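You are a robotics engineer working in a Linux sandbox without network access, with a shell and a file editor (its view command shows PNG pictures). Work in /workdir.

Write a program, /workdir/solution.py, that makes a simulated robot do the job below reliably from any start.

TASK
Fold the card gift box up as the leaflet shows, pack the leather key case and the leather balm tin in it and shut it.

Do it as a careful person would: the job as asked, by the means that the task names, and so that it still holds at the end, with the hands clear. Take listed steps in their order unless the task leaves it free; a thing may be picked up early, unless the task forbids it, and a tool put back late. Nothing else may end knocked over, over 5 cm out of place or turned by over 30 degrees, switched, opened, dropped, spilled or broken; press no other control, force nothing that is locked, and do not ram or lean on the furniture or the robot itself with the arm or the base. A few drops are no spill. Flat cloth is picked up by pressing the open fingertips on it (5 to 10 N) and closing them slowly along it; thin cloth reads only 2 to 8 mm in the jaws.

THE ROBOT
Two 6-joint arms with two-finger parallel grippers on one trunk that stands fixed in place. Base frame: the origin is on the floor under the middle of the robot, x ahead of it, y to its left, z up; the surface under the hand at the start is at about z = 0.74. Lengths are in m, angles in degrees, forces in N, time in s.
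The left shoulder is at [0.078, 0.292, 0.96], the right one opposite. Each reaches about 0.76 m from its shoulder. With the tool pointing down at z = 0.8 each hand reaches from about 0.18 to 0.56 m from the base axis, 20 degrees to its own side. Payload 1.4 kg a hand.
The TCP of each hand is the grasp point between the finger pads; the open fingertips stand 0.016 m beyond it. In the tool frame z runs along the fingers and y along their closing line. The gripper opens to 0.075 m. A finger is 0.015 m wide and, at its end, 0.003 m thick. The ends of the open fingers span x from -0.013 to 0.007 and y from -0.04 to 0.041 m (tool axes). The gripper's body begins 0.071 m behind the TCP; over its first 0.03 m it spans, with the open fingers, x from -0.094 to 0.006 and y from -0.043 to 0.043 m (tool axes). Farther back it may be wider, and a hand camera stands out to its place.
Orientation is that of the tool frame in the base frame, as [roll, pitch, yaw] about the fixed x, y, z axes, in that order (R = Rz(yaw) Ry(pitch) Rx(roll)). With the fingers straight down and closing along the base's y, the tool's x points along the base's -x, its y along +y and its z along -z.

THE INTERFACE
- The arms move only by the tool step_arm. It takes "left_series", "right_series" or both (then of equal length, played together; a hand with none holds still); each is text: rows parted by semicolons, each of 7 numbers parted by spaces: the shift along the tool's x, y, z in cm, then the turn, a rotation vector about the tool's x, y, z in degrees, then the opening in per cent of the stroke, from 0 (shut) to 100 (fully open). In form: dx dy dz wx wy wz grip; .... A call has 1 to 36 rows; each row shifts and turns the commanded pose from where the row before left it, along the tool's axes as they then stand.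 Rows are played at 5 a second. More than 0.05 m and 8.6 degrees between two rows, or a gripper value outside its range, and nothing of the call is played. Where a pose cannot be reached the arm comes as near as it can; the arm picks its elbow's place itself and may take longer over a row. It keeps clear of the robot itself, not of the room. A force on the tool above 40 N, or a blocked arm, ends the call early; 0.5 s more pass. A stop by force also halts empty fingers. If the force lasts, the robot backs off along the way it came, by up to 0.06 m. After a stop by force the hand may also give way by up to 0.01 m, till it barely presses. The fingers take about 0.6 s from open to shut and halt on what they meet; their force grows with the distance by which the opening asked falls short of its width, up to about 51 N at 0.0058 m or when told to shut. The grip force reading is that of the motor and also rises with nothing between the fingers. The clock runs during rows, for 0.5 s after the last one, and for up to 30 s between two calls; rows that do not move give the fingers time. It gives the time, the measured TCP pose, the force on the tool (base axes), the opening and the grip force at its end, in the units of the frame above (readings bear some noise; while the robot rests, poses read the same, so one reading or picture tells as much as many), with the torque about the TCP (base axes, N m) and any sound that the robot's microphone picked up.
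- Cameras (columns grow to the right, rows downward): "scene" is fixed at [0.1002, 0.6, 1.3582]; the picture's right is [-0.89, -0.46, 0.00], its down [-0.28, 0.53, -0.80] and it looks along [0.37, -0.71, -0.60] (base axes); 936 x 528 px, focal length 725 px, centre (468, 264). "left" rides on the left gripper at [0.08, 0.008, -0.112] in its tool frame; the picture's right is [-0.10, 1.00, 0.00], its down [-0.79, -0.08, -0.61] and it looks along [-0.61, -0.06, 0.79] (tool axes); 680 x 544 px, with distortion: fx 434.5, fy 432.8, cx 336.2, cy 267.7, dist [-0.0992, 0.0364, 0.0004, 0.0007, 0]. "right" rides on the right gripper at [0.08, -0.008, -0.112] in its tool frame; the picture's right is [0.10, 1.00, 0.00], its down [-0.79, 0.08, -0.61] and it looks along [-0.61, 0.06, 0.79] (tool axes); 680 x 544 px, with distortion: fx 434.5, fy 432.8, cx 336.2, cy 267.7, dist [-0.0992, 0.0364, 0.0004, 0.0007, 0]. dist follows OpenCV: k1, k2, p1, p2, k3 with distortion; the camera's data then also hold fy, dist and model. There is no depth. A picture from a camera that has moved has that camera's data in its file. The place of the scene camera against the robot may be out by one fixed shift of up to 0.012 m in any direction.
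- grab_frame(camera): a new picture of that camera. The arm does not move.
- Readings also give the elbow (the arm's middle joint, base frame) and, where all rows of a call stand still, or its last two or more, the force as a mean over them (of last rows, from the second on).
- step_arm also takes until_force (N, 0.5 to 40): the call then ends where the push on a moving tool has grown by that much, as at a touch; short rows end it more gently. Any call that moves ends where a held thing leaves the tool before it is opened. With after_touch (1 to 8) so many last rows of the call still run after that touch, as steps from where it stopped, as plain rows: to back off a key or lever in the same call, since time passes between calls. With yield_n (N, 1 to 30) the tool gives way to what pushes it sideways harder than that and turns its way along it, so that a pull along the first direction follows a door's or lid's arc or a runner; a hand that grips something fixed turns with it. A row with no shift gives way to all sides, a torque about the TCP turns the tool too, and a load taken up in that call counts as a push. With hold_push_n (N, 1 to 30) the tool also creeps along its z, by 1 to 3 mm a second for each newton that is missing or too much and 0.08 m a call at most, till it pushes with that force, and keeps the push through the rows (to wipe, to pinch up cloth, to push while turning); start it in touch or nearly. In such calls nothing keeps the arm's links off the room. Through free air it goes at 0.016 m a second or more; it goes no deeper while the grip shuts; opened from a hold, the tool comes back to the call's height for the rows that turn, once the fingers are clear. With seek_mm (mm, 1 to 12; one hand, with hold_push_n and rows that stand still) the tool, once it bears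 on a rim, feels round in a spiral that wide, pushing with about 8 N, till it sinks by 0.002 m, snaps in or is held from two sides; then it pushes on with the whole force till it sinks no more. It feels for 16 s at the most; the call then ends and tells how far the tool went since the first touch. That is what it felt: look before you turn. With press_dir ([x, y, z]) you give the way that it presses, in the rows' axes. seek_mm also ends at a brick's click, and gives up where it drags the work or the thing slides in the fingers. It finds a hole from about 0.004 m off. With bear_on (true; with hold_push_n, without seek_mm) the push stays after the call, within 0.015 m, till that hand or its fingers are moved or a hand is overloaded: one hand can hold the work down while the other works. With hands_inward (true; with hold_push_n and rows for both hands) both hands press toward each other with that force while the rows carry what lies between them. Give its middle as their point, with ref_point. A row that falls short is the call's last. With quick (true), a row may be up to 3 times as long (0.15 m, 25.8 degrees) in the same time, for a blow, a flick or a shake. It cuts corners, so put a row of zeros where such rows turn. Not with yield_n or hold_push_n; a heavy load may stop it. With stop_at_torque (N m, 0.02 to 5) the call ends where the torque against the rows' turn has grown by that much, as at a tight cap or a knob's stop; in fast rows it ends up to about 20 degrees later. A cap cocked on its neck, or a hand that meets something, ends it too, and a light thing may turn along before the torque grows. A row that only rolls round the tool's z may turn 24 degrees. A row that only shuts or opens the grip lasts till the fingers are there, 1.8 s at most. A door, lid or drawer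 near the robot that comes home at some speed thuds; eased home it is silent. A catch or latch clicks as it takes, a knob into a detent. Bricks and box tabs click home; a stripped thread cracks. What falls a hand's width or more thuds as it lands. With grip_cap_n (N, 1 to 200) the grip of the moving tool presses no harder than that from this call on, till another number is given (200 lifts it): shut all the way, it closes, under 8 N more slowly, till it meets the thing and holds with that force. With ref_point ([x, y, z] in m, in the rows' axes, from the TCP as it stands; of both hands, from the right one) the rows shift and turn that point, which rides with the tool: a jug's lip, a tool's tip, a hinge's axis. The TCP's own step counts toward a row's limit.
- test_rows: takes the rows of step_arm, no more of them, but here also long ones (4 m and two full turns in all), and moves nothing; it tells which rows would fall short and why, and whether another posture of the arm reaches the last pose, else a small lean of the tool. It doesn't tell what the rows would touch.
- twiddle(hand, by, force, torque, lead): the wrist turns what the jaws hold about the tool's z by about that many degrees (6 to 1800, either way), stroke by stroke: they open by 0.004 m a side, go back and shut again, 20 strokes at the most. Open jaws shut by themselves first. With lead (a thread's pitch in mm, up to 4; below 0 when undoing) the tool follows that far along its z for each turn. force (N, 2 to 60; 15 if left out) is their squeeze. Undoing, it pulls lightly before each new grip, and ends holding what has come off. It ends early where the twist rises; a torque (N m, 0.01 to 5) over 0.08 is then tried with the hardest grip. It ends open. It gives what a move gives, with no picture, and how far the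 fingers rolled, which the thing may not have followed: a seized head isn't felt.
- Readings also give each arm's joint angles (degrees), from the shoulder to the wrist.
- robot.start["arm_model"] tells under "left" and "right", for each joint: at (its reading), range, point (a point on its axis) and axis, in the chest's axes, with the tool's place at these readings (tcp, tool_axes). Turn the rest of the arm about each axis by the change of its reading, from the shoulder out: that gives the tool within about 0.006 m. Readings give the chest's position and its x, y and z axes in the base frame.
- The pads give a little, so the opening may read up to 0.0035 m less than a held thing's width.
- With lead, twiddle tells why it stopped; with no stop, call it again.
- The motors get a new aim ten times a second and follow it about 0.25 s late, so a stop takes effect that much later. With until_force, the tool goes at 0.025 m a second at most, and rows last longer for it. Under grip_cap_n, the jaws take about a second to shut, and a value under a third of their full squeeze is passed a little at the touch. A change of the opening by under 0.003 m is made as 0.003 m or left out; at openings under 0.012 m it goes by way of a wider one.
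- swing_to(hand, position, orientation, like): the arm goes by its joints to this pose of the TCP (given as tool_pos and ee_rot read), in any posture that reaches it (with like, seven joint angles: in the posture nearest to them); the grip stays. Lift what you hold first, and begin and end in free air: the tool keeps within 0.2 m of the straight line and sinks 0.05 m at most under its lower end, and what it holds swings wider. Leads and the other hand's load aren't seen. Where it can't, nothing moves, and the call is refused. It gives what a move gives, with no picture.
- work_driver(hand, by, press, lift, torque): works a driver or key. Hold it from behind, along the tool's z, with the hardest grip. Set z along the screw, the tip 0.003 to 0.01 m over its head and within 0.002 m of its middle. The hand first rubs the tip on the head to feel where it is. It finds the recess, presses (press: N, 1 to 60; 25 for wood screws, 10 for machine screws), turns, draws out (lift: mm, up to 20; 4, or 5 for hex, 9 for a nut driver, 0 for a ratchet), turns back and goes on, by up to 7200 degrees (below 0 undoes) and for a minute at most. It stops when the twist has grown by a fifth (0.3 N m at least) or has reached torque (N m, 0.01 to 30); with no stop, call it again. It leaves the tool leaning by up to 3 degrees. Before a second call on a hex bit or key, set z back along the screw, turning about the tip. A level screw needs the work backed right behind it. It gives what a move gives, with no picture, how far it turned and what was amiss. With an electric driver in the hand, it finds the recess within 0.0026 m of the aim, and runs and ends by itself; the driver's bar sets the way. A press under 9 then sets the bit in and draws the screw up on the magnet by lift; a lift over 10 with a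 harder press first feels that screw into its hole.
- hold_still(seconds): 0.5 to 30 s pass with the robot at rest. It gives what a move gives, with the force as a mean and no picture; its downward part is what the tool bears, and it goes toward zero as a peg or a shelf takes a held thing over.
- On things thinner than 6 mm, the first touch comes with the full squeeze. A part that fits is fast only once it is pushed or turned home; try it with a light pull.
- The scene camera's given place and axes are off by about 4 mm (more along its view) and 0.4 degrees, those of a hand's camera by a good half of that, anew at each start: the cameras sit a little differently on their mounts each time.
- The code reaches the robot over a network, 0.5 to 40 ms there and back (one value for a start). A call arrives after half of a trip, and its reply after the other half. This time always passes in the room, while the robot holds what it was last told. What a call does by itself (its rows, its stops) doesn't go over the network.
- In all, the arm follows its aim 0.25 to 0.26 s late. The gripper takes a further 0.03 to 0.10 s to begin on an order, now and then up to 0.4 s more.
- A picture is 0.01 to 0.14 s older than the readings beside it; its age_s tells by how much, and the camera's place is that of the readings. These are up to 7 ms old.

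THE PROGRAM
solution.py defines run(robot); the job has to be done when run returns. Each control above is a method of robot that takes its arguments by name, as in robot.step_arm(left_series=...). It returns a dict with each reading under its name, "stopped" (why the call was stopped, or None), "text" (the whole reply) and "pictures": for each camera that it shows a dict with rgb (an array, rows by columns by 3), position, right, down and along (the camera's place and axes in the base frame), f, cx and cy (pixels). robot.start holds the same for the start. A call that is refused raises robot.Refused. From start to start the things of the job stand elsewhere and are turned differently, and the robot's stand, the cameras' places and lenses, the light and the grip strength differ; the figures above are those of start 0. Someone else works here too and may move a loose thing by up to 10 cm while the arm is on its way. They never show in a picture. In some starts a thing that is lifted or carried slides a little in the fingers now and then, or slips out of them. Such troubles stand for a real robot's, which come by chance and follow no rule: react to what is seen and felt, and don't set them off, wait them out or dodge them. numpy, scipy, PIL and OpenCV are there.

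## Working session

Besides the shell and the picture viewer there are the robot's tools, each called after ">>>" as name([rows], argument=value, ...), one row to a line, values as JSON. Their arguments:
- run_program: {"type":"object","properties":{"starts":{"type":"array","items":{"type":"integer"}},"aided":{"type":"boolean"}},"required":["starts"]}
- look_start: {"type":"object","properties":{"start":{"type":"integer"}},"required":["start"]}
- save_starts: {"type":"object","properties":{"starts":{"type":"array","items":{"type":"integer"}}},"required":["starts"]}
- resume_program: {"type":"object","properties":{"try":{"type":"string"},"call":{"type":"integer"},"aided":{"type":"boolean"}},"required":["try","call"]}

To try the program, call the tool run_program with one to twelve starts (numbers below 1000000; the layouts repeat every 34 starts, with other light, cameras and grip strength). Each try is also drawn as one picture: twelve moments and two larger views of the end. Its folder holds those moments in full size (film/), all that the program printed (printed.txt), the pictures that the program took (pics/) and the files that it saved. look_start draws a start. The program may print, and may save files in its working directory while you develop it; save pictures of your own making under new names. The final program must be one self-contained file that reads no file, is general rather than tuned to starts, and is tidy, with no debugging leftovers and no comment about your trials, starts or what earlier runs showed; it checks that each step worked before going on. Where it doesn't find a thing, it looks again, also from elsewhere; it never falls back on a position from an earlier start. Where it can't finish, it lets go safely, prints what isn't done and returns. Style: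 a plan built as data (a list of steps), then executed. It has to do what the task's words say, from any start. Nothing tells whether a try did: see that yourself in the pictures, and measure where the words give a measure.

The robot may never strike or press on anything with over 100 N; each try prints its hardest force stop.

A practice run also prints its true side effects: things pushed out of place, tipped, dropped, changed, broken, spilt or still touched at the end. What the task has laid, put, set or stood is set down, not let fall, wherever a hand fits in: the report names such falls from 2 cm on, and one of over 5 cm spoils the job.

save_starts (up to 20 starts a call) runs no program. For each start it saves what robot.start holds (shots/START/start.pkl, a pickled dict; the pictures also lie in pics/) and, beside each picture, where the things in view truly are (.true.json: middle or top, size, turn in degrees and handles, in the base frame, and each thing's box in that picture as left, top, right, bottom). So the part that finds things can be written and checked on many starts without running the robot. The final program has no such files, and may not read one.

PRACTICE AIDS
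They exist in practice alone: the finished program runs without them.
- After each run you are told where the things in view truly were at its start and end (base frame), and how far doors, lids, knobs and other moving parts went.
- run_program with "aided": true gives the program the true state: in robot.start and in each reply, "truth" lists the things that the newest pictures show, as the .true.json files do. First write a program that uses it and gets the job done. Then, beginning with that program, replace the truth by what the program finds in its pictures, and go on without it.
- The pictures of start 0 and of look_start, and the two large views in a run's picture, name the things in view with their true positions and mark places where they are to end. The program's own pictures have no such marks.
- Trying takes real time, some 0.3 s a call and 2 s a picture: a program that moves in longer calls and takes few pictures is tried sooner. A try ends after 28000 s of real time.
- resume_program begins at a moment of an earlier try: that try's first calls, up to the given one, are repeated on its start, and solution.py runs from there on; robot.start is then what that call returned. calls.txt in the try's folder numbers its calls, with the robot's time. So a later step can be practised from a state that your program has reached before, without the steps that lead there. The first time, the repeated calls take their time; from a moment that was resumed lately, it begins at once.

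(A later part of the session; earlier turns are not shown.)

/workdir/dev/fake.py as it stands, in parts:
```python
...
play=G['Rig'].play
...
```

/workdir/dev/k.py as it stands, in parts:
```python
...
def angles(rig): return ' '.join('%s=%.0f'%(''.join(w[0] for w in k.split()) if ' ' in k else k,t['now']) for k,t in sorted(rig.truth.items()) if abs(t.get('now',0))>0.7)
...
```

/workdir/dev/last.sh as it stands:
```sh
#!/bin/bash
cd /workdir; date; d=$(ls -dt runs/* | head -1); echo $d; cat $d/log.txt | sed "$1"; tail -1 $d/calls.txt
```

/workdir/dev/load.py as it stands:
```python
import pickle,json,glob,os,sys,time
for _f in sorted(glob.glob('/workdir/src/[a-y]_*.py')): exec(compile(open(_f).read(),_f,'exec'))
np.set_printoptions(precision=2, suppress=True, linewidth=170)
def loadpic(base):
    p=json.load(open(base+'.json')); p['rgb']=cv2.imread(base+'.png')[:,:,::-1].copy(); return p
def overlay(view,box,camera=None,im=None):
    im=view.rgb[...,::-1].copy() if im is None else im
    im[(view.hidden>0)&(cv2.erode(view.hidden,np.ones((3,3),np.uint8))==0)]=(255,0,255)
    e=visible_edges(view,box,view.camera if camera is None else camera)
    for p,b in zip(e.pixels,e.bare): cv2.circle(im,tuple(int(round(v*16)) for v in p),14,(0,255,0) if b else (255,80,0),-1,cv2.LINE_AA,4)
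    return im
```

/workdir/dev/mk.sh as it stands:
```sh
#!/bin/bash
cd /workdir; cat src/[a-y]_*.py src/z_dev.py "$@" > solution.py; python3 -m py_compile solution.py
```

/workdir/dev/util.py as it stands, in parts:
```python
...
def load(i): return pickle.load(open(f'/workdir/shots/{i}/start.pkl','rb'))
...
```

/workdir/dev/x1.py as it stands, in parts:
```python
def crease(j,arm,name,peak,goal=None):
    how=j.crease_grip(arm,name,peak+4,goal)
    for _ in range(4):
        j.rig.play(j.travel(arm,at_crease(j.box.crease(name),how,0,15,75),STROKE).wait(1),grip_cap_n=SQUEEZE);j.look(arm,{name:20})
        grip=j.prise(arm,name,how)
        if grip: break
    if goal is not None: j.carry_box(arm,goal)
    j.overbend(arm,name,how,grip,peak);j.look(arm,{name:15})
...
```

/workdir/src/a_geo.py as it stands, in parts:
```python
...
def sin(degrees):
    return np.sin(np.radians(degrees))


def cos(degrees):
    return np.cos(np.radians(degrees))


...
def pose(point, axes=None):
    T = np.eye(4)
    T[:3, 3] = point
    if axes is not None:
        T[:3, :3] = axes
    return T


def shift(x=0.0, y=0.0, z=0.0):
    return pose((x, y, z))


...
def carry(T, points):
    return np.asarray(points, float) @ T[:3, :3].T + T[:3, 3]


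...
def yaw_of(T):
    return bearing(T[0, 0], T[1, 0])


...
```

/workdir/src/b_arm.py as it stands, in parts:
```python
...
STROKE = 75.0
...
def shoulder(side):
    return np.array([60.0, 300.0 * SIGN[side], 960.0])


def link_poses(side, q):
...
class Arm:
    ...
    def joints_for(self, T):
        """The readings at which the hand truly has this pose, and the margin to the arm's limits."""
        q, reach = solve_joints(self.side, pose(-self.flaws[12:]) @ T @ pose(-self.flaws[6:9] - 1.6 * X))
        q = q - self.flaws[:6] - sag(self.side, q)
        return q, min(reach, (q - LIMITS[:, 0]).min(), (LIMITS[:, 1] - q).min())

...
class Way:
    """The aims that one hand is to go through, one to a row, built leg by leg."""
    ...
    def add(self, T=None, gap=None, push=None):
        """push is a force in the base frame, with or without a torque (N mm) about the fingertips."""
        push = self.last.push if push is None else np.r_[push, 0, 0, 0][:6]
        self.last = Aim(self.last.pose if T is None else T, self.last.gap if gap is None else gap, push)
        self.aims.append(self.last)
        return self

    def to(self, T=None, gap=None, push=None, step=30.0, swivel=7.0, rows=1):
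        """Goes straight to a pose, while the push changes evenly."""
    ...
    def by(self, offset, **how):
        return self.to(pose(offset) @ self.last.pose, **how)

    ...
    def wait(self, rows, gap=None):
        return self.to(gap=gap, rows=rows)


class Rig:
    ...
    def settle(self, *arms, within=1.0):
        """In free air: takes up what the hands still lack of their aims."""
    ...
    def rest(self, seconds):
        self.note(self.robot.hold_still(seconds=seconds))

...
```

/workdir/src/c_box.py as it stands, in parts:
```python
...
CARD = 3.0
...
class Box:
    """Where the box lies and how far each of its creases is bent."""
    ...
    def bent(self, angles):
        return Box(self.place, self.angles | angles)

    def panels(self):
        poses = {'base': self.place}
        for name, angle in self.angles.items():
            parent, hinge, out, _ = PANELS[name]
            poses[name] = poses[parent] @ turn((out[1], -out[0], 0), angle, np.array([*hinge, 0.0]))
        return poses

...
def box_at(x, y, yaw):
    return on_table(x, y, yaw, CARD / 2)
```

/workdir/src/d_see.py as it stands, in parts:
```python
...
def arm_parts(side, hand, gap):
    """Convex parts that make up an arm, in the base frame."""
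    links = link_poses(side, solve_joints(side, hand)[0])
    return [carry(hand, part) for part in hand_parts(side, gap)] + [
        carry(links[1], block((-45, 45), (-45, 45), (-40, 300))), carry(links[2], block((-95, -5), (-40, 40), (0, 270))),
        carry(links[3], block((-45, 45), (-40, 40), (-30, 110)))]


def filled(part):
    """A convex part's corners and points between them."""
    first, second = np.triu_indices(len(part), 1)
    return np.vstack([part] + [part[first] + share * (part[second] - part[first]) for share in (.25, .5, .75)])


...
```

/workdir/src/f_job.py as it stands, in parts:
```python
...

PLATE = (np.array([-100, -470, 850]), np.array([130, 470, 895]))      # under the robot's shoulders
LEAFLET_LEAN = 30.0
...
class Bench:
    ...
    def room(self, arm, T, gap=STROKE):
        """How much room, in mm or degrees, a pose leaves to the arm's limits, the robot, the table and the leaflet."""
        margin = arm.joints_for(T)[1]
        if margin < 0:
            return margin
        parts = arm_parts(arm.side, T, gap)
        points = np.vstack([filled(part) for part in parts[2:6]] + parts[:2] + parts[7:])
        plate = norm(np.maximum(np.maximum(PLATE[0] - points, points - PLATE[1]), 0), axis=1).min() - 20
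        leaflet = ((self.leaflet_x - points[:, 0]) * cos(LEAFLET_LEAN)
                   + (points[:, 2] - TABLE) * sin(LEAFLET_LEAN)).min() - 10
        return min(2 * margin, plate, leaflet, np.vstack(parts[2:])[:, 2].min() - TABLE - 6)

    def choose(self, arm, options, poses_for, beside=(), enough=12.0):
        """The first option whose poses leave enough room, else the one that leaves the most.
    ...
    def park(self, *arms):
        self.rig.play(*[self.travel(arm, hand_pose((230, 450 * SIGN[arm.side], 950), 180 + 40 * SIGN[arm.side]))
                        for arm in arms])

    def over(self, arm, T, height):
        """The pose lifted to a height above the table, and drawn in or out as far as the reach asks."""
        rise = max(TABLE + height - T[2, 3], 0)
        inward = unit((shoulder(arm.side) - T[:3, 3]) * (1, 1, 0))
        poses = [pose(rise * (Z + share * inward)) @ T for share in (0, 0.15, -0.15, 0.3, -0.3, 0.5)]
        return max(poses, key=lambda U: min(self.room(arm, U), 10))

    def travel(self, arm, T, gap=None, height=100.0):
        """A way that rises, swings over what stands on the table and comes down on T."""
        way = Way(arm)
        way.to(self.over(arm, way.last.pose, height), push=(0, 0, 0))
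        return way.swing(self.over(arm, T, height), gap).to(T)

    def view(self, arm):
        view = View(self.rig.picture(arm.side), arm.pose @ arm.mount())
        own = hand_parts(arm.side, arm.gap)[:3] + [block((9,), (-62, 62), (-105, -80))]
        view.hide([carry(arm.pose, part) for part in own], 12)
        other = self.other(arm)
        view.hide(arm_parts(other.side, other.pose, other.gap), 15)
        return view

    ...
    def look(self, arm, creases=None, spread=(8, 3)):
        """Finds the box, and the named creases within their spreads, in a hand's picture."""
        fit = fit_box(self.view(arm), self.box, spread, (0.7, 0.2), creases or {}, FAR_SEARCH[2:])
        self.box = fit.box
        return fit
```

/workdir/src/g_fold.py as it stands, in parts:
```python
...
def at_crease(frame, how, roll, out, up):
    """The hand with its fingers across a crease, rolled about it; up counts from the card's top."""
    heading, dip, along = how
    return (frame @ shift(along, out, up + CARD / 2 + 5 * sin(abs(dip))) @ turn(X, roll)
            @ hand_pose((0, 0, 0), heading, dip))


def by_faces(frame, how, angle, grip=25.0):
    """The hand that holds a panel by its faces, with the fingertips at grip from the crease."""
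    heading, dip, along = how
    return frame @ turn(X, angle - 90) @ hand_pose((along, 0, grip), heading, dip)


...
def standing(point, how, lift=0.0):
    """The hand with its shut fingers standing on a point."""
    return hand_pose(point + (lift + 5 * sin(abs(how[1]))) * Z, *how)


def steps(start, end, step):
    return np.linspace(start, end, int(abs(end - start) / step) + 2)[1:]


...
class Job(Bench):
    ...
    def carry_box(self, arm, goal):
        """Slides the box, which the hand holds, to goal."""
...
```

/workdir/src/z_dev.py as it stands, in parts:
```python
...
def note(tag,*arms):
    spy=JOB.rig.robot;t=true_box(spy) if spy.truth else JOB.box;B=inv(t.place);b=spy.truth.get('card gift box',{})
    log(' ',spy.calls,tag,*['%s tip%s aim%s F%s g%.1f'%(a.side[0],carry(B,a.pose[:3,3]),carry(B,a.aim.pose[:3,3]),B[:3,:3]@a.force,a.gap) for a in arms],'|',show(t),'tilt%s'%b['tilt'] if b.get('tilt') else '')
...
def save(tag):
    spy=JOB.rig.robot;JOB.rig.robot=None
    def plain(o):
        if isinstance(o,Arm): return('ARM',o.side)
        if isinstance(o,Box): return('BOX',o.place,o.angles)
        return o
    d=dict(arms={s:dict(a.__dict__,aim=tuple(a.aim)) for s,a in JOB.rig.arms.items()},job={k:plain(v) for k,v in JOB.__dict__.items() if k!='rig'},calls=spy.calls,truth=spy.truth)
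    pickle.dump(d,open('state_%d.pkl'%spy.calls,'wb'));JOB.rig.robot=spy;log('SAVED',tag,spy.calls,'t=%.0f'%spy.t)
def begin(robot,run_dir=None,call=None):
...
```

```bash
cd /workdir && cat > tmp/t.py <<'EOF'
exec(open('/workdir/dev/load.py').read())
D=pickle.load(open('tmp/body.pkl','rb'))
def dist(p,lo,hi): return norm(np.maximum(np.maximum(lo-p,p-hi),0),axis=1).min()
for hi in [(130,470,895),(130,470,880),(120,470,880)]:
  rows=[]
  for T in D:
    P=arm_parts('left',T,37);d=[dist(filled(P[i]),np.array([-100,-470,780]),np.array(hi)) for i in(0,1,2,3,4,5,7,8)]
    rows.append((min(d),int(np.argmin(d)),*np.round(carry(T,(84,8,-132)))))
  rows.sort(reverse=True);print(hi,[tuple(int(v) for v in r) for r in rows[:26]],np.percentile([r[0] for r in rows],[10,30,50]))
EOF
python3 tmp/t.py
```

```text
(130, 470, 895) [(76, 5, 135, 279, 992), (69, 5, 130, 262, 989), (67, 1, 140, 301, 1012), (64, 5, 129, 341, 984), (47, 5, 144, 331, 965), (45, 0, 122, 356, 1000), (43, 5, 143, 277, 959), (37, 0, 113, 354, 1016), (36, 5, 140, 325, 955), (34, 0, 107, 370, 975), (33, 0, 131, 266, 957), (33, 5, 146, 304, 950), (32, 5, 186, 84, 851), (32, 0, 125, 253, 951), (32, 5, 185, 11, 826), (31, 5, 184, 31, 862), (31, 5, 187, 140, 823), (31, 5, 142, 269, 948), (31, 5, 129, 349, 951), (31, 5, 186, 200, 854), (31, 5, 184, 8, 827), (30, 5, 186, -44, 826), (30, 5, 187, 100, 826), (29, 1, 75, 379, 968), (29, 5, 144, 276, 946), (29, 5, 186, 44, 854)] [0.   0.   9.69]
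(130, 470, 880) [(84, 5, 130, 262, 989), (81, 1, 135, 279, 992), (79, 5, 129, 341, 984), (67, 1, 140, 301, 1012), (58, 5, 143, 277, 959), (51, 5, 140, 325, 955), (51, 0, 144, 331, 965), (47, 5, 146, 304, 950), (46, 5, 142, 269, 948), (46, 0, 122, 356, 1000), (44, 5, 144, 276, 946), (41, 2, 129, 349, 951), (40, 0, 107, 370, 975), (37, 0, 113, 354, 1016), (35, 5, 141, 314, 941), (33, 0, 131, 266, 957), (32, 5, 100, -87, 935), (32, 5, 186, 84, 851), (32, 0, 125, 253, 951), (32, 5, 185, 11, 826), (31, 5, 184, 31, 862), (31, 5, 187, 140, 823), (31, 1, 75, 379, 968), (31, 5, 186, 200, 854), (31, 5, 184, 8, 827), (30, 5, 186, -44, 826)] [ 0.    5.35 15.64]
(120, 470, 880) [(91, 1, 135, 279, 992), (84, 5, 130, 262, 989), (79, 5, 129, 341, 984), (77, 1, 140, 301, 1012), (61, 0, 144, 331, 965), (60, 5, 143, 277, 959), (56, 0, 122, 356, 1000), (51, 5, 140, 325, 955), (51, 5, 146, 304, 950), (49, 0, 107, 370, 975), (48, 5, 142, 269, 948), (48, 5, 129, 349, 951), (47, 0, 113, 354, 1016), (45, 5, 144, 276, 946), (43, 0, 131, 266, 957), (42, 5, 186, 84, 851), (42, 0, 125, 253, 951), (42, 5, 185, 11, 826), (41, 5, 184, 31, 862), (41, 5, 187, 140, 823), (41, 1, 75, 379, 968), (41, 5, 186, 200, 854), (41, 5, 184, 8, 827), (40, 5, 186, -44, 826), (40, 5, 187, 100, 826), (39, 2, 118, 358, 947)] [ 0.    9.09 23.7 ]
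```

```bash
cd /workdir && python3 - <<'EOF'
s=open('src/f_job.py').read()
s=s.replace("PLATE = (np.array([-100, -470, 850]), np.array([130, 470, 895]))","PLATE = (np.array([-100, -470, 780]), np.array([130, 470, 880]))")
a=s.index("        margin = arm.joints_for(T)[1]\n");b=s.index("        leaflet = ((self")
s=s[:a]+'''        q, margin = arm.joints_for(T)
        if margin < 0:
            return margin
        parts = arm_parts(arm.side, T, gap)
        points = np.vstack([filled(part) for part in parts[2:6]] + parts[:2] + parts[7:])
        read = carry(link_poses(arm.side, q)[-1] @ inv(T), points)
        plate = norm(np.maximum(np.maximum(PLATE[0] - read, read - PLATE[1]), 0), axis=1).min() - 34
        off = read - shoulder(arm.side)
        plate = min(plate, np.hypot(norm(off[:, :2], axis=1), np.maximum(off[:, 2] - 40, 0) * 1.5).min() - 85)
'''+s[b:]
open('src/f_job.py','w').write(s)
EOF
cat > src/h_front.py <<'EOF'
def rolling(box, how, front, over, off=0.0):
    """Pose, gap and push of the hand whose upper finger raises the front wall and rolls its upper part over.

    The lower finger then backs the front wall from outside.
    """
    frame = box.crease('front')
    panel = box.bent({'front': front, 'top': over / 2, 'inner': over / 2}).panels()['inner']
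    off = off + 18 * sin(max(50 - front - over, 0))
    _, out, up = carry(inv(frame) @ panel, (0, -np.interp(over, (20, 90), (160, 156)), -CARD / 2 - off))
    lean = np.interp(front + over, (20, 90, 150, 180, 210, 240), (50, 40, 38, 26, 14, 5))
    out, up = out + np.interp(over, (60, 120), (3, 0)), max(up - CARD / 2, -1)
    gap = np.interp(up, (20, 70), (0, 45))
    if over > 60:
        gap = np.clip((np.interp(over, (60, 90), (8, 2)) - out) / cos(lean), 0, 45)
    T = at_crease(frame, how, -lean, out + gap / 2 * cos(lean), up - gap / 2 * sin(lean))
    push = panel[:3, 2] * np.interp(over, (15, 40), (2, 6))
    return T, gap, push * (1, 1, 0) * np.interp(over, (70, 100), (1, 0)) + Z * min(push[2], np.interp(over, (90, 120), (9, -4)))


EOF
cat > dev/x3.py <<'EOF'
def pin(j,arm,spot,how,force):
    point=carry(j.box.place,(*spot,CARD/2));how=(yaw_of(j.box.place)+how[0],*how[1:])
    j.rig.play(j.travel(arm,standing(point,how)@shift(z=-75),0).to(standing(point,how,8),step=20))
    j.rig.settle(arm,within=2)
    j.rig.play(Way(arm).to(standing(point,how),rows=2).to(push=-force*Z,rows=3));note('holding',arm)
def experiment(robot):
    j=begin(robot,'023_start9',139);L,R=j.left,j.right
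    j.rig.play(Way(L).to(push=0*Z,rows=2).by(70*Z));j.park(L)
    goal=box_at(405,-30,180);g=lambda place,h:by_faces(Box(place).crease('side-'),h,j.box.angles['side-'],30)
    h=j.choose(R,[(hd,d,0) for d in(0,12,-12,24) for hd in(0,180)],lambda h:[g(j.box.place,h),g(goal,h),pose(50*Z)@g(goal,h)],[rolling(Box(goal),(180,0,50),75,10)[0]])
    T=g(j.box.place,h);j.rig.play(j.travel(R,T@shift(z=-40),50).to(T,step=14).to(gap=0,rows=4));j.carry_box(R,goal)
    how=j.choose(L,[(hd,d,50) for d in(0,10,20,-10) for hd in(180,0)],lambda how:[rolling(j.box,how,f,0)[0] for f in(0,40,75)])
    T=rolling(j.box,how,0,0)[0];out=-j.box.place[:3,1]
    j.rig.play(Way(R).by(50*Z,push=0*Z,step=15),j.travel(L,pose(25*out+8*Z)@T,0));j.rig.settle(L);note('lifted',L,R);j.view(L)
    j.rig.play(Way(L).to(pose(20*out)@T,push=-1*Z,rows=2).to(T,step=8).wait(1));note('under',L,R)
    j.rig.play(Way(R).by(-50*Z,step=12).to(push=-14*Z,rows=3).wait(1));note('down',L,R)
    for a0,a1 in((8,25),(25,50),(50,75)):
        w=Way(L)
        for a in steps(a0,a1,6): w.add(*rolling(j.box,how,a,10))
        j.rig.play(w.wait(1));note('raise',L,R)
    j.rig.rest(3)
    w=Way(L)
    for a in steps(75,40,8): w.add(rolling(j.box,how,a,0,(75-a)*.5)[0],push=0*Z)
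    j.rig.play(w);note('released',L,R)
    j.rig.play(Way(R).to(gap=40,push=0*Z,rows=3).to(R.aim.pose@shift(z=-60)).wait(1,STROKE))
    j.look(R,{'front':15})
    save('front raised')
    pin(j,R,(0,44),(90,42),26)
    how=j.choose(L,[(hd,d,0) for d in(10,0,20,-10) for hd in(180,0)],lambda how:[rolling(j.box,how,*a)[0] for a in((40,0),(90,0),(90,60),(90,120),(90,180))],[R.pose])
    f0=j.box.angles['front'];j.how=how
    j.rig.play(Way(L).to(*rolling(j.box,how,f0,0,18)[:2]).to(rolling(j.box,how,f0,0)[0],step=8));w=Way(L)
    for a in steps(f0,90,7): w.add(*rolling(j.box,how,a,5))
    j.rig.play(w.wait(1));note('pushed',L,R);o=5
    for o1 in(30,60,90,120,150,165,180):
        w=Way(L)
        for a in steps(o,o1,7): w.add(*rolling(j.box,how,90,a))
        j.rig.play(w.wait(1));note('roll%d'%o1,L);o=o1
    j.rig.play(Way(L).to(gap=0,rows=5));note('squeezed',L,R);save('squeezed')
    j.rig.play(Way(L).to(push=0*Z,rows=2).to(gap=40,rows=3).by(80*Z),Way(R).wait(5).to(push=0*Z,rows=3).to(R.aim.pose@shift(z=-80)));note('free',L,R)
    j.look(L,{'front':5,'top':5,'inner':5});save('front')
EOF
dev/mk.sh dev/x3.py && python3 dev/fake.py 9
```

```text
   chose r [180 -12   0] room 14 apart 31
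   chose l [180   0  50] room 18
SAVED front raised 157 t=34
   chose l [180  10   0] room 67 apart 24
SAVED squeezed 169 t=60
SAVED front 171 t=62
```

>>> resume_program(try="023_start9", call=139, aided=true)

```text
start 9: the program ran to its end; ended at 397 s after 31 calls; force stops 0; side effects: none; picture: runs/029_start9/film.png
truly, at the start (base frame, m): card gift box middle [0.448, -0.058, 0.741], turned 148.0 degrees; leather key case middle [0.567, 0.209, 0.75], turned -21.0 degrees; card gift box inside top [0.447, -0.059, 0.743], turned 148.0 degrees; leather balm tin middle [0.443, 0.249, 0.75], turned -82.0 degrees; card gift box lid flap middle [0.311, -0.28, 0.741], turned to 0.0 degrees (shut 90.0, open 0.0); card gift box left lid wing middle [0.438, -0.266, 0.741], turned to 0.0 degrees (shut 90.0, open 0.0); card gift box lid middle [0.354, -0.21, 0.741], turned to -0.0 degrees (shut 90.0, open 0.0); card gift box right lid wing middle [0.267, -0.16, 0.741], turned to 0.0 degrees (shut 90.0, open 0.0); card gift box back wall middle [0.4, -0.136, 0.741], turned to -0.0 degrees (shut 90.0, open 0.0); card gift box left back ear middle [0.495, -0.195, 0.741], turned to 0.0 degrees (shut 90.0, open 0.0); card gift box right back ear middle [0.305, -0.077, 0.741], turned to 0.0 degrees (shut 90.0, open 0.0)
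truly, at the end (base frame, m): card gift box middle [0.402, -0.026, 0.742], turned 180.0 degrees; leather key case middle [0.457, 0.365, 0.75], turned -41.0 degrees; card gift box inside top [0.402, -0.027, 0.743], turned 180.0 degrees; leather balm tin middle [0.359, 0.377, 0.75], turned -82.0 degrees; card gift box inner wall middle [0.403, 0.05, 0.804], turned to 34.4 degrees (shut 90.0, open 0.0); card gift box back wall middle [0.402, -0.118, 0.742], turned to -0.1 degrees (shut 90.0, open 0.0); card gift box wall top middle [0.403, 0.071, 0.785], turned to 55.7 degrees (shut 90.0, open 0.0); card gift box right back ear middle [0.342, -0.089, 0.769], turned to 88.5 degrees (shut 90.0, open 0.0); card gift box left back ear middle [0.462, -0.093, 0.769], turned to 82.1 degrees (shut 90.0, open 0.0); card gift box front wall middle [0.403, 0.057, 0.762], turned to 52.0 degrees (shut 90.0, open 0.0); card gift box right front ear middle [0.344, 0.038, 0.769], turned to 88.6 degrees (shut 90.0, open 0.0); card gift box left front ear middle [0.462, 0.039, 0.769], turned to 85.8 degrees (shut 90.0, open 0.0); card gift box lid middle [0.402, -0.205, 0.742], turned to 0.1 degrees (shut 90.0, open 0.0); card gift box right side middle [0.314, -0.025, 0.767], turned to 86.2 degrees (shut 90.0, open 0.0); card gift box left side middle [0.49, -0.026, 0.767], turned to 86.7 degrees (shut 90.0, open 0.0); card gift box right lid wing middle [0.301, -0.208, 0.742], turned to 0.2 degrees (shut 90.0, open 0.0)
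truly, parts that move: card gift box lid flap turns from 90 (shut) to 0 (open) degrees: 0 at the start, 0 to 0.1 on the way, 0.1 at the end; card gift box left lid wing turns from 90 (shut) to 0 (open) degrees: 0 at the start, 0 to 0.2 on the way, 0.2 at the end; card gift box lid turns from 90 (shut) to 0 (open) degrees: -0 at the start, -0 to 0.1 on the way, 0.1 at the end; card gift box right lid wing turns from 90 (shut) to 0 (open) degrees: 0 at the start, 0 to 0.2 on the way, 0.2 at the end; card gift box back wall turns from 90 (shut) to 0 (open) degrees: -0 at the start, -0.7 to 0.3 on the way, -0.1 at the end; card gift box left back ear turns from 90 (shut) to 0 (open) degrees: 0 at the start, 0 to 87.1 on the way, 82.1 at the end; card gift box right back ear turns from 90 (shut) to 0 (open) degrees: 0 at the start, 0 to 88.8 on the way, 88.5 at the end; card gift box inner wall turns from 90 (shut) to 0 (open) degrees: 0.4 at the start, 0.3 to 64.5 on the way, 34.4 at the end
```

```bash
cd /workdir && dev/last.sh 's/fe+=.*be-=[0-9]*/~/'
```

```text
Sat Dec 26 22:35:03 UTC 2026
runs/029_start9
   chose r [180 -12   0] room 14 apart 31
  143 carried r tip[-88.6  -0.8  23.8] aim[-93.5  -2.1  29.9] F[-7.5 -2.7 -1. ] g2.0 | 400.6 -32.6 180.3 s+=84 ~ 
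   chose l [180   0  50] room 18
  146 lifted l tip[ -46.8 -186.9    8.6] aim[ -46.2 -187.     8.5] F[-2.2 -0.4 -1. ] g0.0 r tip[-85.3  -0.2  78.5] aim[-85.3   1.   79.9] F[-1.  -0.1 -1. ] g2.0 | 408.8 -29.0 180.0 s+=84 ~ tilt15
  148 under l tip[ -44.7 -163.    -1.7] aim[ -46.2 -162.     0.5] F[-1.8 -0.3 -0.4] g0.0 r tip[-85.4  -0.2  78.6] aim[-85.3   1.   79.9] F[-0.9  0.4 -2. ] g2.0 | 408.8 -29.0 180.0 s+=84 ~ tilt15
  149 down l tip[ -50.2 -166.    -2. ] aim[ -51.7 -164.7    0.5] F[-0.7 -1.2 -0.4] g0.0 r tip[-86.6   0.8  19.5] aim[-91.7  -1.9  29.9] F[ 1.6  1.6 12.7] g2.0 | 402.4 -31.4 179.7 fr=7 to=4 in=4 s+=84 ~ 
  150 raise l tip[ -50.5 -160.5   34.7] aim[ -51.5 -162.    34.1] F[-2.7 -1.4 -2.6] g16.4 r tip[-86.5   0.6  19.5] aim[-91.5  -2.1  29.9] F[ 1.2  0.6 13. ] g2.0 | 402.6 -31.6 179.7 fr=23 to=10 in=8 s+=84 ~ tilt1
  151 raise l tip[ -51.4 -142.7   58.9] aim[ -51.6 -143.3   59.1] F[-1.  -2.4 -2. ] g43.7 r tip[-86.5   0.6  19.5] aim[-91.5  -2.1  29.9] F[ 1.4  1.9 11.9] g2.0 | 402.6 -31.6 179.7 fr=49 to=8 in=7 s+=84 ~ tilt1
  152 raise l tip[ -50.7 -106.7   76.3] aim[ -52.  -107.5   76.7] F[ 7.2 -4.  -1.4] g43.7 r tip[-86.7   0.6  19.5] aim[-91.7  -2.1  29.9] F[ 1.6  1.5 13.2] g2.0 | 402.4 -31.6 179.7 fr=74 to=7 in=6 s+=84 ~ 
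  154 released l tip[ -50.4 -165.    34.6] aim[ -51.7 -163.9   36. ] F[1.  0.3 2. ] g43.7 r tip[-86.7   0.6  19.4] aim[-91.7  -2.1  29.9] F[ 0.9  0.7 13. ] g2.0 | 402.4 -31.6 179.7 fr=39 to=1 in=1 s+=84 ~ 
  156 look r 0.51 401.2 -32.2 180.0  | true 402.4 -31.6 179.7 fr=39
SAVED front raised 156 t=366
  158 holding r tip[ 8.9 47.1 -3.1] aim[-0.  44.   4.8] F[ 1.4  0.4 26. ] g0.0 | 402.4 -31.6 179.7 fr=39 to=1 in=1 s+=84 ~ 
   chose l [180  10   0] room 67 apart 30
  160 pushed l tip[  1.8 -83.3  81.2] aim[  0.  -84.9  79.9] F[ 2.9 -1.9  2.2] g45.2 r tip[ 9.  47.3 -3.4] aim[-0.  44.   4.8] F[-0.2  1.5 26. ] g0.0 | 402.4 -31.6 179.7 fr=90 to=5 in=4 s+=84 ~ 
  161 roll30 l tip[  2.3 -67.2  74.6] aim[ -0.  -69.   75.5] F[ 1.5 -4.5  2.1] g45.2 | 402.4 -31.6 179.7 fr=91 to=18 in=13 s+=84 ~ 
  162 roll60 l tip[  2. -53.  61.] aim[ -0.2 -55.9  62. ] F[ 1.  -2.1  4.9] g45.2 | 402.4 -31.8 179.9 fr=91 to=44 in=13 s+=84 ~ 
  163 roll90 l tip[  2.2 -52.8  45.9] aim[ -0.2 -50.2  49.3] F[ 1.4 -2.3  5.8] g40.2 | 402.4 -31.8 179.9 fr=91 to=74 in=12 s+=87 ~ 
  164 roll120 l tip[  2.3 -53.3  35.2] aim[ -0.2 -50.7  36.4] F[ 1.8 -1.9  4.7] g37.1 | 402.4 -31.8 179.9 fr=91 to=95 in=18 s+=90 ~ 
   STOP 165 stopped in row 6 (left hand): the held thing left the tool; the commanded pose is now the measured one
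   TEXT 165 stopped in row 6 (left hand): the held thing left the tool; the commanded pose is now the measured one
  165 roll150 l tip[  1.2 -56.9  32.2] aim[  1.9 -56.3  32.1] F[-0.2 -0.6  0.7] g25.7 | 402.2 -31.8 180.0 fr=90 to=98 in=40 s+=91 ~ 
   STOP 166 stopped in row 4 (left hand): the held thing left the tool; the commanded pose is now the measured one
   TEXT 166 stopped in row 4 (left hand): the held thing left the tool; the commanded pose is now the measured one
  166 roll165 l tip[  1.2 -60.6  29.1] aim[  1.3 -60.6  28.9] F[0.6 0.3 1.2] g18.7 | 402.4 -31.8 179.9 fr=90 to=98 in=58 s+=91 ~ 
  167 roll180 l tip[  1.7 -62.4  27.6] aim[  0.2 -64.   19.9] F[-1.1  2.2  7.1] g16.4 | 402.6 -32.4 179.7 fr=89 to=96 in=64 s+=90 ~ 
  168 squeezed l tip[  1.7 -62.5  27.6] aim[  0.2 -64.   19.9] F[-0.9  1.4  7.4] g16.4 r tip[ 1.5 41.   5.6] aim[ 1.  41.4  5.8] F[0.1 0.3 0.1] g0.0 | 402.6 -32.4 179.7 fr=89 to=96 in=64 s+=90 ~ 
SAVED squeezed 168 t=394
  169 free l tip[  0.6 -57.1  98.5] aim[ -0.  -57.3  99.9] F[ 0.8 -1.6 -1.5] g40.6 r tip[ 3.1 99.9 66.3] aim[  0.9 102.   65. ] F[ 0.5 -1.7 -3.9] g0.0 | 402.4 -25.6 179.7 fr=52 to=56 in=34 s+=86 ~ 
  170 look l 0.20 398.0 -38.7 180.1 fr=39 to=1 in=1 | true 402.4 -25.6 179.7 fr=52 to=56 in=34
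SAVED front 170 t=397
170 396.8 s grab_frame
```

```bash
cd /workdir && ls . src dev runs && wc -l src/*.py dev/*.py && cat src/a_geo.py src/b_arm.py
```

```text
.:
__pycache__
dev
pics
runs
shots
solution.py
src
start0
tmp

dev:
box0.py
col.py
e1.py
e2.py
e3.py
e4.py
e5.py
e6.py
e7.py
fake.py
k.py
kin.py
last.sh
lib0.py
load.py
mk.sh
rt0.py
util.py
vis0.py
vis1.py
x1.py
x2.py
x3.py
x4.py
x5.py

runs:
003_start7
004_start14
004_start7
004_start8
005_start7
006_start7
007_start7
008_start18
009_start18
010_start18
011_start18
012_start18
013_start18
014_start7
015_start18
016_start18
017_start18
018_start18
019_start9
020_start9
021_start9
022_start9
023_start9
024_start9
025_start9
026_start9
027_start9
028_start9
029_start9

src:
a_geo.py
b_arm.py
c_box.py
d_see.py
f_job.py
g_fold.py
h_front.py
z_dev.py
   104 src/a_geo.py
   247 src/b_arm.py
    63 src/c_box.py
   237 src/d_see.py
   175 src/f_job.py
   237 src/g_fold.py
    19 src/h_front.py
    79 src/z_dev.py
    23 dev/box0.py
    68 dev/col.py
    31 dev/e1.py
    44 dev/e2.py
    15 dev/e3.py
    20 dev/e4.py
    28 dev/e5.py
    31 dev/e6.py
    15 dev/e7.py
    37 dev/fake.py
   322 dev/k.py
    34 dev/kin.py
    22 dev/lib0.py
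    11 dev/load.py
   170 dev/rt0.py
    17 dev/util.py
    73 dev/vis0.py
    23 dev/vis1.py
    24 dev/x1.py
    19 dev/x2.py
    40 dev/x3.py
    26 dev/x4.py
    25 dev/x5.py
  2279 total
"""Folds the card gift box, packs the key case and the balm tin in it and shuts it.

Lengths are in mm, angles in degrees, forces in N. Poses are 4 x 4 matrices; the pose
of a hand is that of the point between its fingertips, with the tool's axes.
"""
from collections import namedtuple

import cv2
import numpy as np
from numpy.linalg import inv, norm
from scipy.spatial import cKDTree

TABLE = 740.0
X, Y, Z = np.eye(3)


class Failure(Exception):
    """A step that could not be done."""


# ---------------------------------------------------------------- geometry

def sin(degrees):
    return np.sin(np.radians(degrees))


def cos(degrees):
    return np.cos(np.radians(degrees))


def bearing(x, y):
    return np.degrees(np.arctan2(y, x))


def wrap(degrees):
    return (degrees + 180) % 360 - 180


def unit(v):
    v = np.asarray(v, float)
    return v / (norm(v, axis=-1, keepdims=True) + 1e-12)


def pose(point, axes=None):
    T = np.eye(4)
    T[:3, 3] = point
    if axes is not None:
        T[:3, :3] = axes
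    return T


def shift(x=0.0, y=0.0, z=0.0):
    return pose((x, y, z))


def twist(v):
    """The pose for a shift and a rotation vector."""
    return pose(v[:3], cv2.Rodrigues(np.radians(np.asarray(v[3:6], float)))[0])


def untwist(T):
    R = T[:3, :3]
    axis = np.array([R[2, 1] - R[1, 2], R[0, 2] - R[2, 0], R[1, 0] - R[0, 1]])
    if np.trace(R) < -0.9:
        return np.r_[T[:3, 3], np.degrees(cv2.Rodrigues(R)[0].ravel())]
    return np.r_[T[:3, 3], unit(axis) * bearing(np.trace(R) - 1, norm(axis))]


def turn(axis, degrees, about=(0, 0, 0)):
    R = cv2.Rodrigues(np.radians(degrees) * np.asarray(axis, float))[0]
    return pose(about - R @ about, R)


def carry(T, points):
    return np.asarray(points, float) @ T[:3, :3].T + T[:3, 3]


def blend(A, B, share):
    step = untwist(inv(A) @ B)
    return A @ twist(step * share)


def apart(A, B):
    step = untwist(inv(A) @ B)
    return norm(step[:3]), norm(step[3:])


def on_table(x, y, yaw=0.0, height=0.0):
    return shift(x, y, TABLE + height) @ turn(Z, yaw)


def yaw_of(T):
    return bearing(T[0, 0], T[1, 0])


def hand_pose(tip, heading, dip=0.0, roll=0.0):
    """Fingers down at tip, the camera toward heading; dip lowers the camera, roll leans the hand to its own +y."""
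    return pose(tip) @ turn(Z, heading) @ turn(X, 180 + roll) @ turn(Y, -dip)


def block(xs, ys, zs):
    return np.array([(x, y, z) for x in xs for y in ys for z in zs], float)


# ---------------------------------------------------------------- the arms

SIGN = {'left': 1.0, 'right': -1.0}
UPPER_ARM, FOREARM, FOREARM_BEND, WRIST = 264.0, 252.2, 13.76, 73.9
TIP_BEYOND_TCP = 15.0
WRIST_IN_HAND = np.array([-43.9, 0.0, -166.4 - TIP_BEYOND_TCP])
LIMITS = np.array([[-148, 173], [-88, 118], [2, 175], [-88, 88], [2, 178], [-118, 118]], float)
STROKE = 75.0
LINK_MASSES = [(1, (0, 0, 132), 1.2), (2, (-50, 0, 120), 1.0), (3, (0, 0, 60), 0.45),
               (4, (0, 0, 20), 0.4), (5, (0, 0, 80), 0.6)]
STIFFNESS = np.array([80, 80, 80, 15, 10, 10.0])            # of the joints' servos, N m / rad
LAG = np.array([0.25, 0.5, 0.35, 0.24, 0.26, 0.24])         # by which friction holds a joint back
SAG = np.array([0, 0.048, 0.025, 0.71, 0, 0])               # unread bend under gravity, degrees / N m
SLACK = np.array([-0.14, -0.02, -0.01, -0.025, -0.04, -0.04])
FLAW_SPREAD = np.array([1, 1, 1, 4, 1, 4, .5, .5, .5, .25, .25, .25, 15, 15, 4])

Aim = namedtuple('Aim', 'pose gap push')


def shoulder(side):
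    return np.array([60.0, 300.0 * SIGN[side], 960.0])


def link_poses(side, q):
    s = SIGN[side]
    steps = [pose(shoulder(side)) @ turn(Z, -s * q[0]),
             shift(20) @ turn(Y, q[1]),
             shift(z=UPPER_ARM) @ turn(Y, q[2]),
             shift(-FOREARM * sin(FOREARM_BEND), 0, FOREARM * cos(FOREARM_BEND)) @ turn(Y, q[3]),
             shift(z=WRIST) @ turn(X, -s * (q[4] - 90)),
             turn(Z, -s * q[5]),
             pose(-WRIST_IN_HAND)]
    links = steps[:1]
    for step in steps[1:]:
        links.append(links[-1] @ step)
    return links


def solve_joints(side, T):
    """The joint angles for a pose of the hand, and the reach that is left over."""
    s = SIGN[side]
    w = carry(T, WRIST_IN_HAND) - shoulder(side)
    azimuth = bearing(w[0], w[1])
    R = (turn(Z, -azimuth) @ T)[:3, :3]
    pitch = bearing(R[2, 2], R[0, 2]) % 360
    lean = np.degrees(np.arcsin(np.clip(-R[1, 2], -1, 1)))
    out, up = np.hypot(w[0], w[1]) - 20 - WRIST * sin(pitch), w[2] - WRIST * cos(pitch)
    span = np.hypot(out, up)
    bend = np.degrees(np.arccos(np.clip((span**2 - UPPER_ARM**2 - FOREARM**2) / (2 * UPPER_ARM * FOREARM), -1, 1)))
    lift = bearing(up, out) - bearing(UPPER_ARM + FOREARM * cos(bend), FOREARM * sin(bend))
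    elbow = bend + FOREARM_BEND
    q = np.array([-s * azimuth, lift, elbow, pitch - lift - elbow, 90 - s * lean, -s * bearing(R[1, 1], R[1, 0])])
    return q, UPPER_ARM + FOREARM - 4 - span


def sag(side, q):
    links = link_poses(side, q)
    torque = [sum(0.00981 * mass * (carry(links[k], middle) - links[j][:3, 3]) @ links[0][:3, 0]
                  for k, middle, mass in LINK_MASSES if k >= j) for j in range(6)]
    return SAG * torque


def lens_mount(side):
    s = SIGN[side]
    right, along = np.array([-0.0971 * s, 0.9953, 0.0011]), np.array([-0.6099, -0.0594 * s, 0.7902])
    u, _, v = np.linalg.svd(np.array([right, np.cross(along, right), along]).T)
    return pose([79.0, 7.9 * s, -112.2 - TIP_BEYOND_TCP], u @ v)


def read_pose(reply, side):
    roll, pitch, yaw = reply[side + '_ee_rot']
    return (pose(np.array(reply[side + '_tool_pos']) * 1000) @ turn(Z, yaw) @ turn(Y, pitch) @ turn(X, roll)
            @ shift(z=TIP_BEYOND_TCP))


class Arm:
    """One arm: what it reads, what it was told, and how it differs from its readings.

    flaws holds the offsets of the six joints, the fingertips, the camera's turn and the shoulder.
    """

    def __init__(self, side, reply):
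        self.side = side
        self.flaws, self.lens = np.zeros(15), np.zeros(3)
        self.q = solve_joints(side, read_pose(reply, side))[0]
        self.slack, self.trim = np.zeros(6), np.zeros(6)
        self.asked_gap = STROKE
        self.note(reply)
        self.give_way()

    def note(self, reply):
        self.read = read_pose(reply, self.side)
        q = solve_joints(self.side, self.read)[0]
        self.slack = np.clip(self.slack + (q - self.q) / 0.3, -1, 1)
        self.q = q
        self.force = np.array(reply.get(self.side + '_mean force', reply[self.side + '_ft_force']))
        self.gap = reply[self.side + '_finger_gap'] * 1000

    def give_way(self):
        """Takes the place where the arm has stopped for its aim."""
        self.told, self.goal, self.lead = self.read, self.q, np.zeros(6)
        self.aim = Aim(self.pose_at(self.q), self.asked_gap, np.zeros(6))

    def pose_at(self, q, bend=None, flaws=None):
        flaws = self.flaws if flaws is None else flaws
        bend = sag(self.side, q) if bend is None else bend
        return pose(flaws[12:]) @ link_poses(self.side, q + flaws[:6] + bend)[-1] @ pose(flaws[6:9] + 1.6 * X)

    @property
    def bend(self):
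        return sag(self.side, self.q) + SLACK * self.slack

    @property
    def pose(self):
        return self.pose_at(self.q, self.bend)

    def mount(self, flaws=None):
        flaws = self.flaws if flaws is None else flaws
        return pose(self.lens) @ lens_mount(self.side) @ twist(np.r_[0, 0, 0, flaws[9:12]])

    def joints_for(self, T):
        """The readings at which the hand truly has this pose, and the margin to the arm's limits."""
        q, reach = solve_joints(self.side, pose(-self.flaws[12:]) @ T @ pose(-self.flaws[6:9] - 1.6 * X))
        q = q - self.flaws[:6] - sag(self.side, q)
        return q, min(reach, (q - LIMITS[:, 0]).min(), (LIMITS[:, 1] - q).min())

    def tell(self, aim):
        """The pose to command, so that the soft joints reach the aim and exert its push."""
        q = self.joints_for(aim.pose)[0]
        self.lead = np.clip(self.lead + (q - self.goal) / 0.1, -1, 1)
        self.trim = self.trim * np.exp(-np.abs(q - self.goal).max() / 25)
        self.goal, self.aim, self.asked_gap = q, aim, aim.gap
        links, s = link_poses(self.side, q), SIGN[self.side]
        axes = [-s * links[0][:3, 2], links[1][:3, 1], links[2][:3, 1], links[3][:3, 1],
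                -s * links[4][:3, 0], -s * links[5][:3, 2]]
        torque = np.array([axis @ (np.cross(links[6][:3, 3] - link[:3, 3], aim.push[:3]) + aim.push[3:])
                           for axis, link in zip(axes, links)]) / 1000
        told = q + LAG * self.lead + self.trim + np.degrees(torque / STIFFNESS)
        self.told = link_poses(self.side, np.clip(told, LIMITS[:, 0] + 0.5, LIMITS[:, 1] - 0.5))[-1]
        return self.told


class Way:
    """The aims that one hand is to go through, one to a row, built leg by leg."""

    def __init__(self, arm):
        self.arm, self.aims, self.last = arm, [], arm.aim

    def add(self, T=None, gap=None, push=None):
        """push is a force in the base frame, with or without a torque (N mm) about the fingertips."""
        push = self.last.push if push is None else np.r_[push, 0, 0, 0][:6]
        self.last = Aim(self.last.pose if T is None else T, self.last.gap if gap is None else gap, push)
        self.aims.append(self.last)
        return self

    def to(self, T=None, gap=None, push=None, step=30.0, swivel=7.0, rows=1):
        """Goes straight to a pose, while the push changes evenly."""
        start, T = self.last, self.last.pose if T is None else T
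        push = start.push if push is None else np.r_[push, 0, 0, 0][:6]
        length, angle = apart(start.pose, T)
        rows = int(np.ceil(max(length / step, angle / swivel, rows)))
        for share in np.arange(1, rows + 1) / rows:
            self.add(blend(start.pose, T, share), gap, start.push + (push - start.push) * share)
        return self

    def by(self, offset, **how):
        return self.to(pose(offset) @ self.last.pose, **how)

    def swing(self, T, gap=None):
        """Goes to a pose by the joints."""
        start, end = self.arm.joints_for(self.last.pose)[0], self.arm.joints_for(T)[0]
        length, angle = apart(self.last.pose, T)
        rows = int(np.ceil(max(np.abs(end - start).max() / 7, length / 38, angle / 7.5, 1)))
        for share in np.arange(1, rows) / rows:
            self.add(self.arm.pose_at(start + (end - start) * share), gap, (0, 0, 0))
        return self.add(T, gap, (0, 0, 0))

    def wait(self, rows, gap=None):
        return self.to(gap=gap, rows=rows)


class Rig:
    """The robot with its two arms."""

    def __init__(self, robot):
        self.robot = robot
        self.arms = {side: Arm(side, robot.start) for side in SIGN}
        self.left, self.right = self.arms['left'], self.arms['right']
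        self.heard = ''

    def note(self, reply):
        self.heard += reply['text']
        for arm in self.arms.values():
            arm.note(reply)

    def play(self, *ways, **options):
        """Plays the ways together. Returns why the robot stopped early, if it did."""
        count = max(len(way.aims) for way in ways)
        rows = {way.arm.side: [] for way in ways}
        for i in range(count):
            legs = {}
            for way in ways:
                arm, before = way.arm, way.arm.told
                if i < len(way.aims):
                    arm.tell(way.aims[i])
                legs[arm.side] = [T @ shift(z=-TIP_BEYOND_TCP) for T in (before, arm.told)]
            parts = int(np.ceil(max(max(length / 47, angle / 8.3, 1e-9)
                                    for length, angle in (apart(*leg) for leg in legs.values()))))
            for side, leg in legs.items():
                stops = [blend(*leg, k / parts) for k in range(parts + 1)]
                for A, B in zip(stops, stops[1:]):
                    row = np.r_[untwist(inv(A) @ B) * [.1, .1, .1, 1, 1, 1],
                                np.clip(self.arms[side].asked_gap / STROKE * 100, 0, 100)]
                    rows[side].append(' '.join('%.4f' % v for v in row))
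        total = len(rows[ways[0].arm.side])
        cuts = np.linspace(0, total, int(np.ceil(total / 36)) + 1).astype(int)
        for first, last in zip(cuts, cuts[1:]):
            reply = self.robot.step_arm(**{side + '_series': '; '.join(rows[side][first:last]) for side in rows},
                                        **options)
            self.note(reply)
            stopped = reply['stopped'] or ('out of reach' if 'out of reach' in reply['text'] else None)
            if stopped:
                for arm in self.arms.values():
                    arm.give_way()
                return stopped
        return None

    def settle(self, *arms, within=1.0):
        """In free air: takes up what the hands still lack of their aims."""
        for _ in range(3):
            off = [arm for arm in arms if apart(arm.pose, arm.aim.pose)[0] > within]
            if not off:
                break
            for arm in off:
                lack = arm.goal - arm.q
                back = (lack * arm.lead < 0) & (np.abs(lack) > 0.08)
                arm.lead = np.where(back, np.sign(lack), arm.lead)
                arm.trim = arm.trim + np.clip(lack, -1.5, 1.5) * np.where(back, 0.5, 0.9)
            self.play(*[Way(arm).wait(2) for arm in off])

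    def rest(self, seconds):
        self.note(self.robot.hold_still(seconds=seconds))

    def picture(self, camera):
        return self.robot.grab_frame(camera=camera)['pictures'][camera]
```

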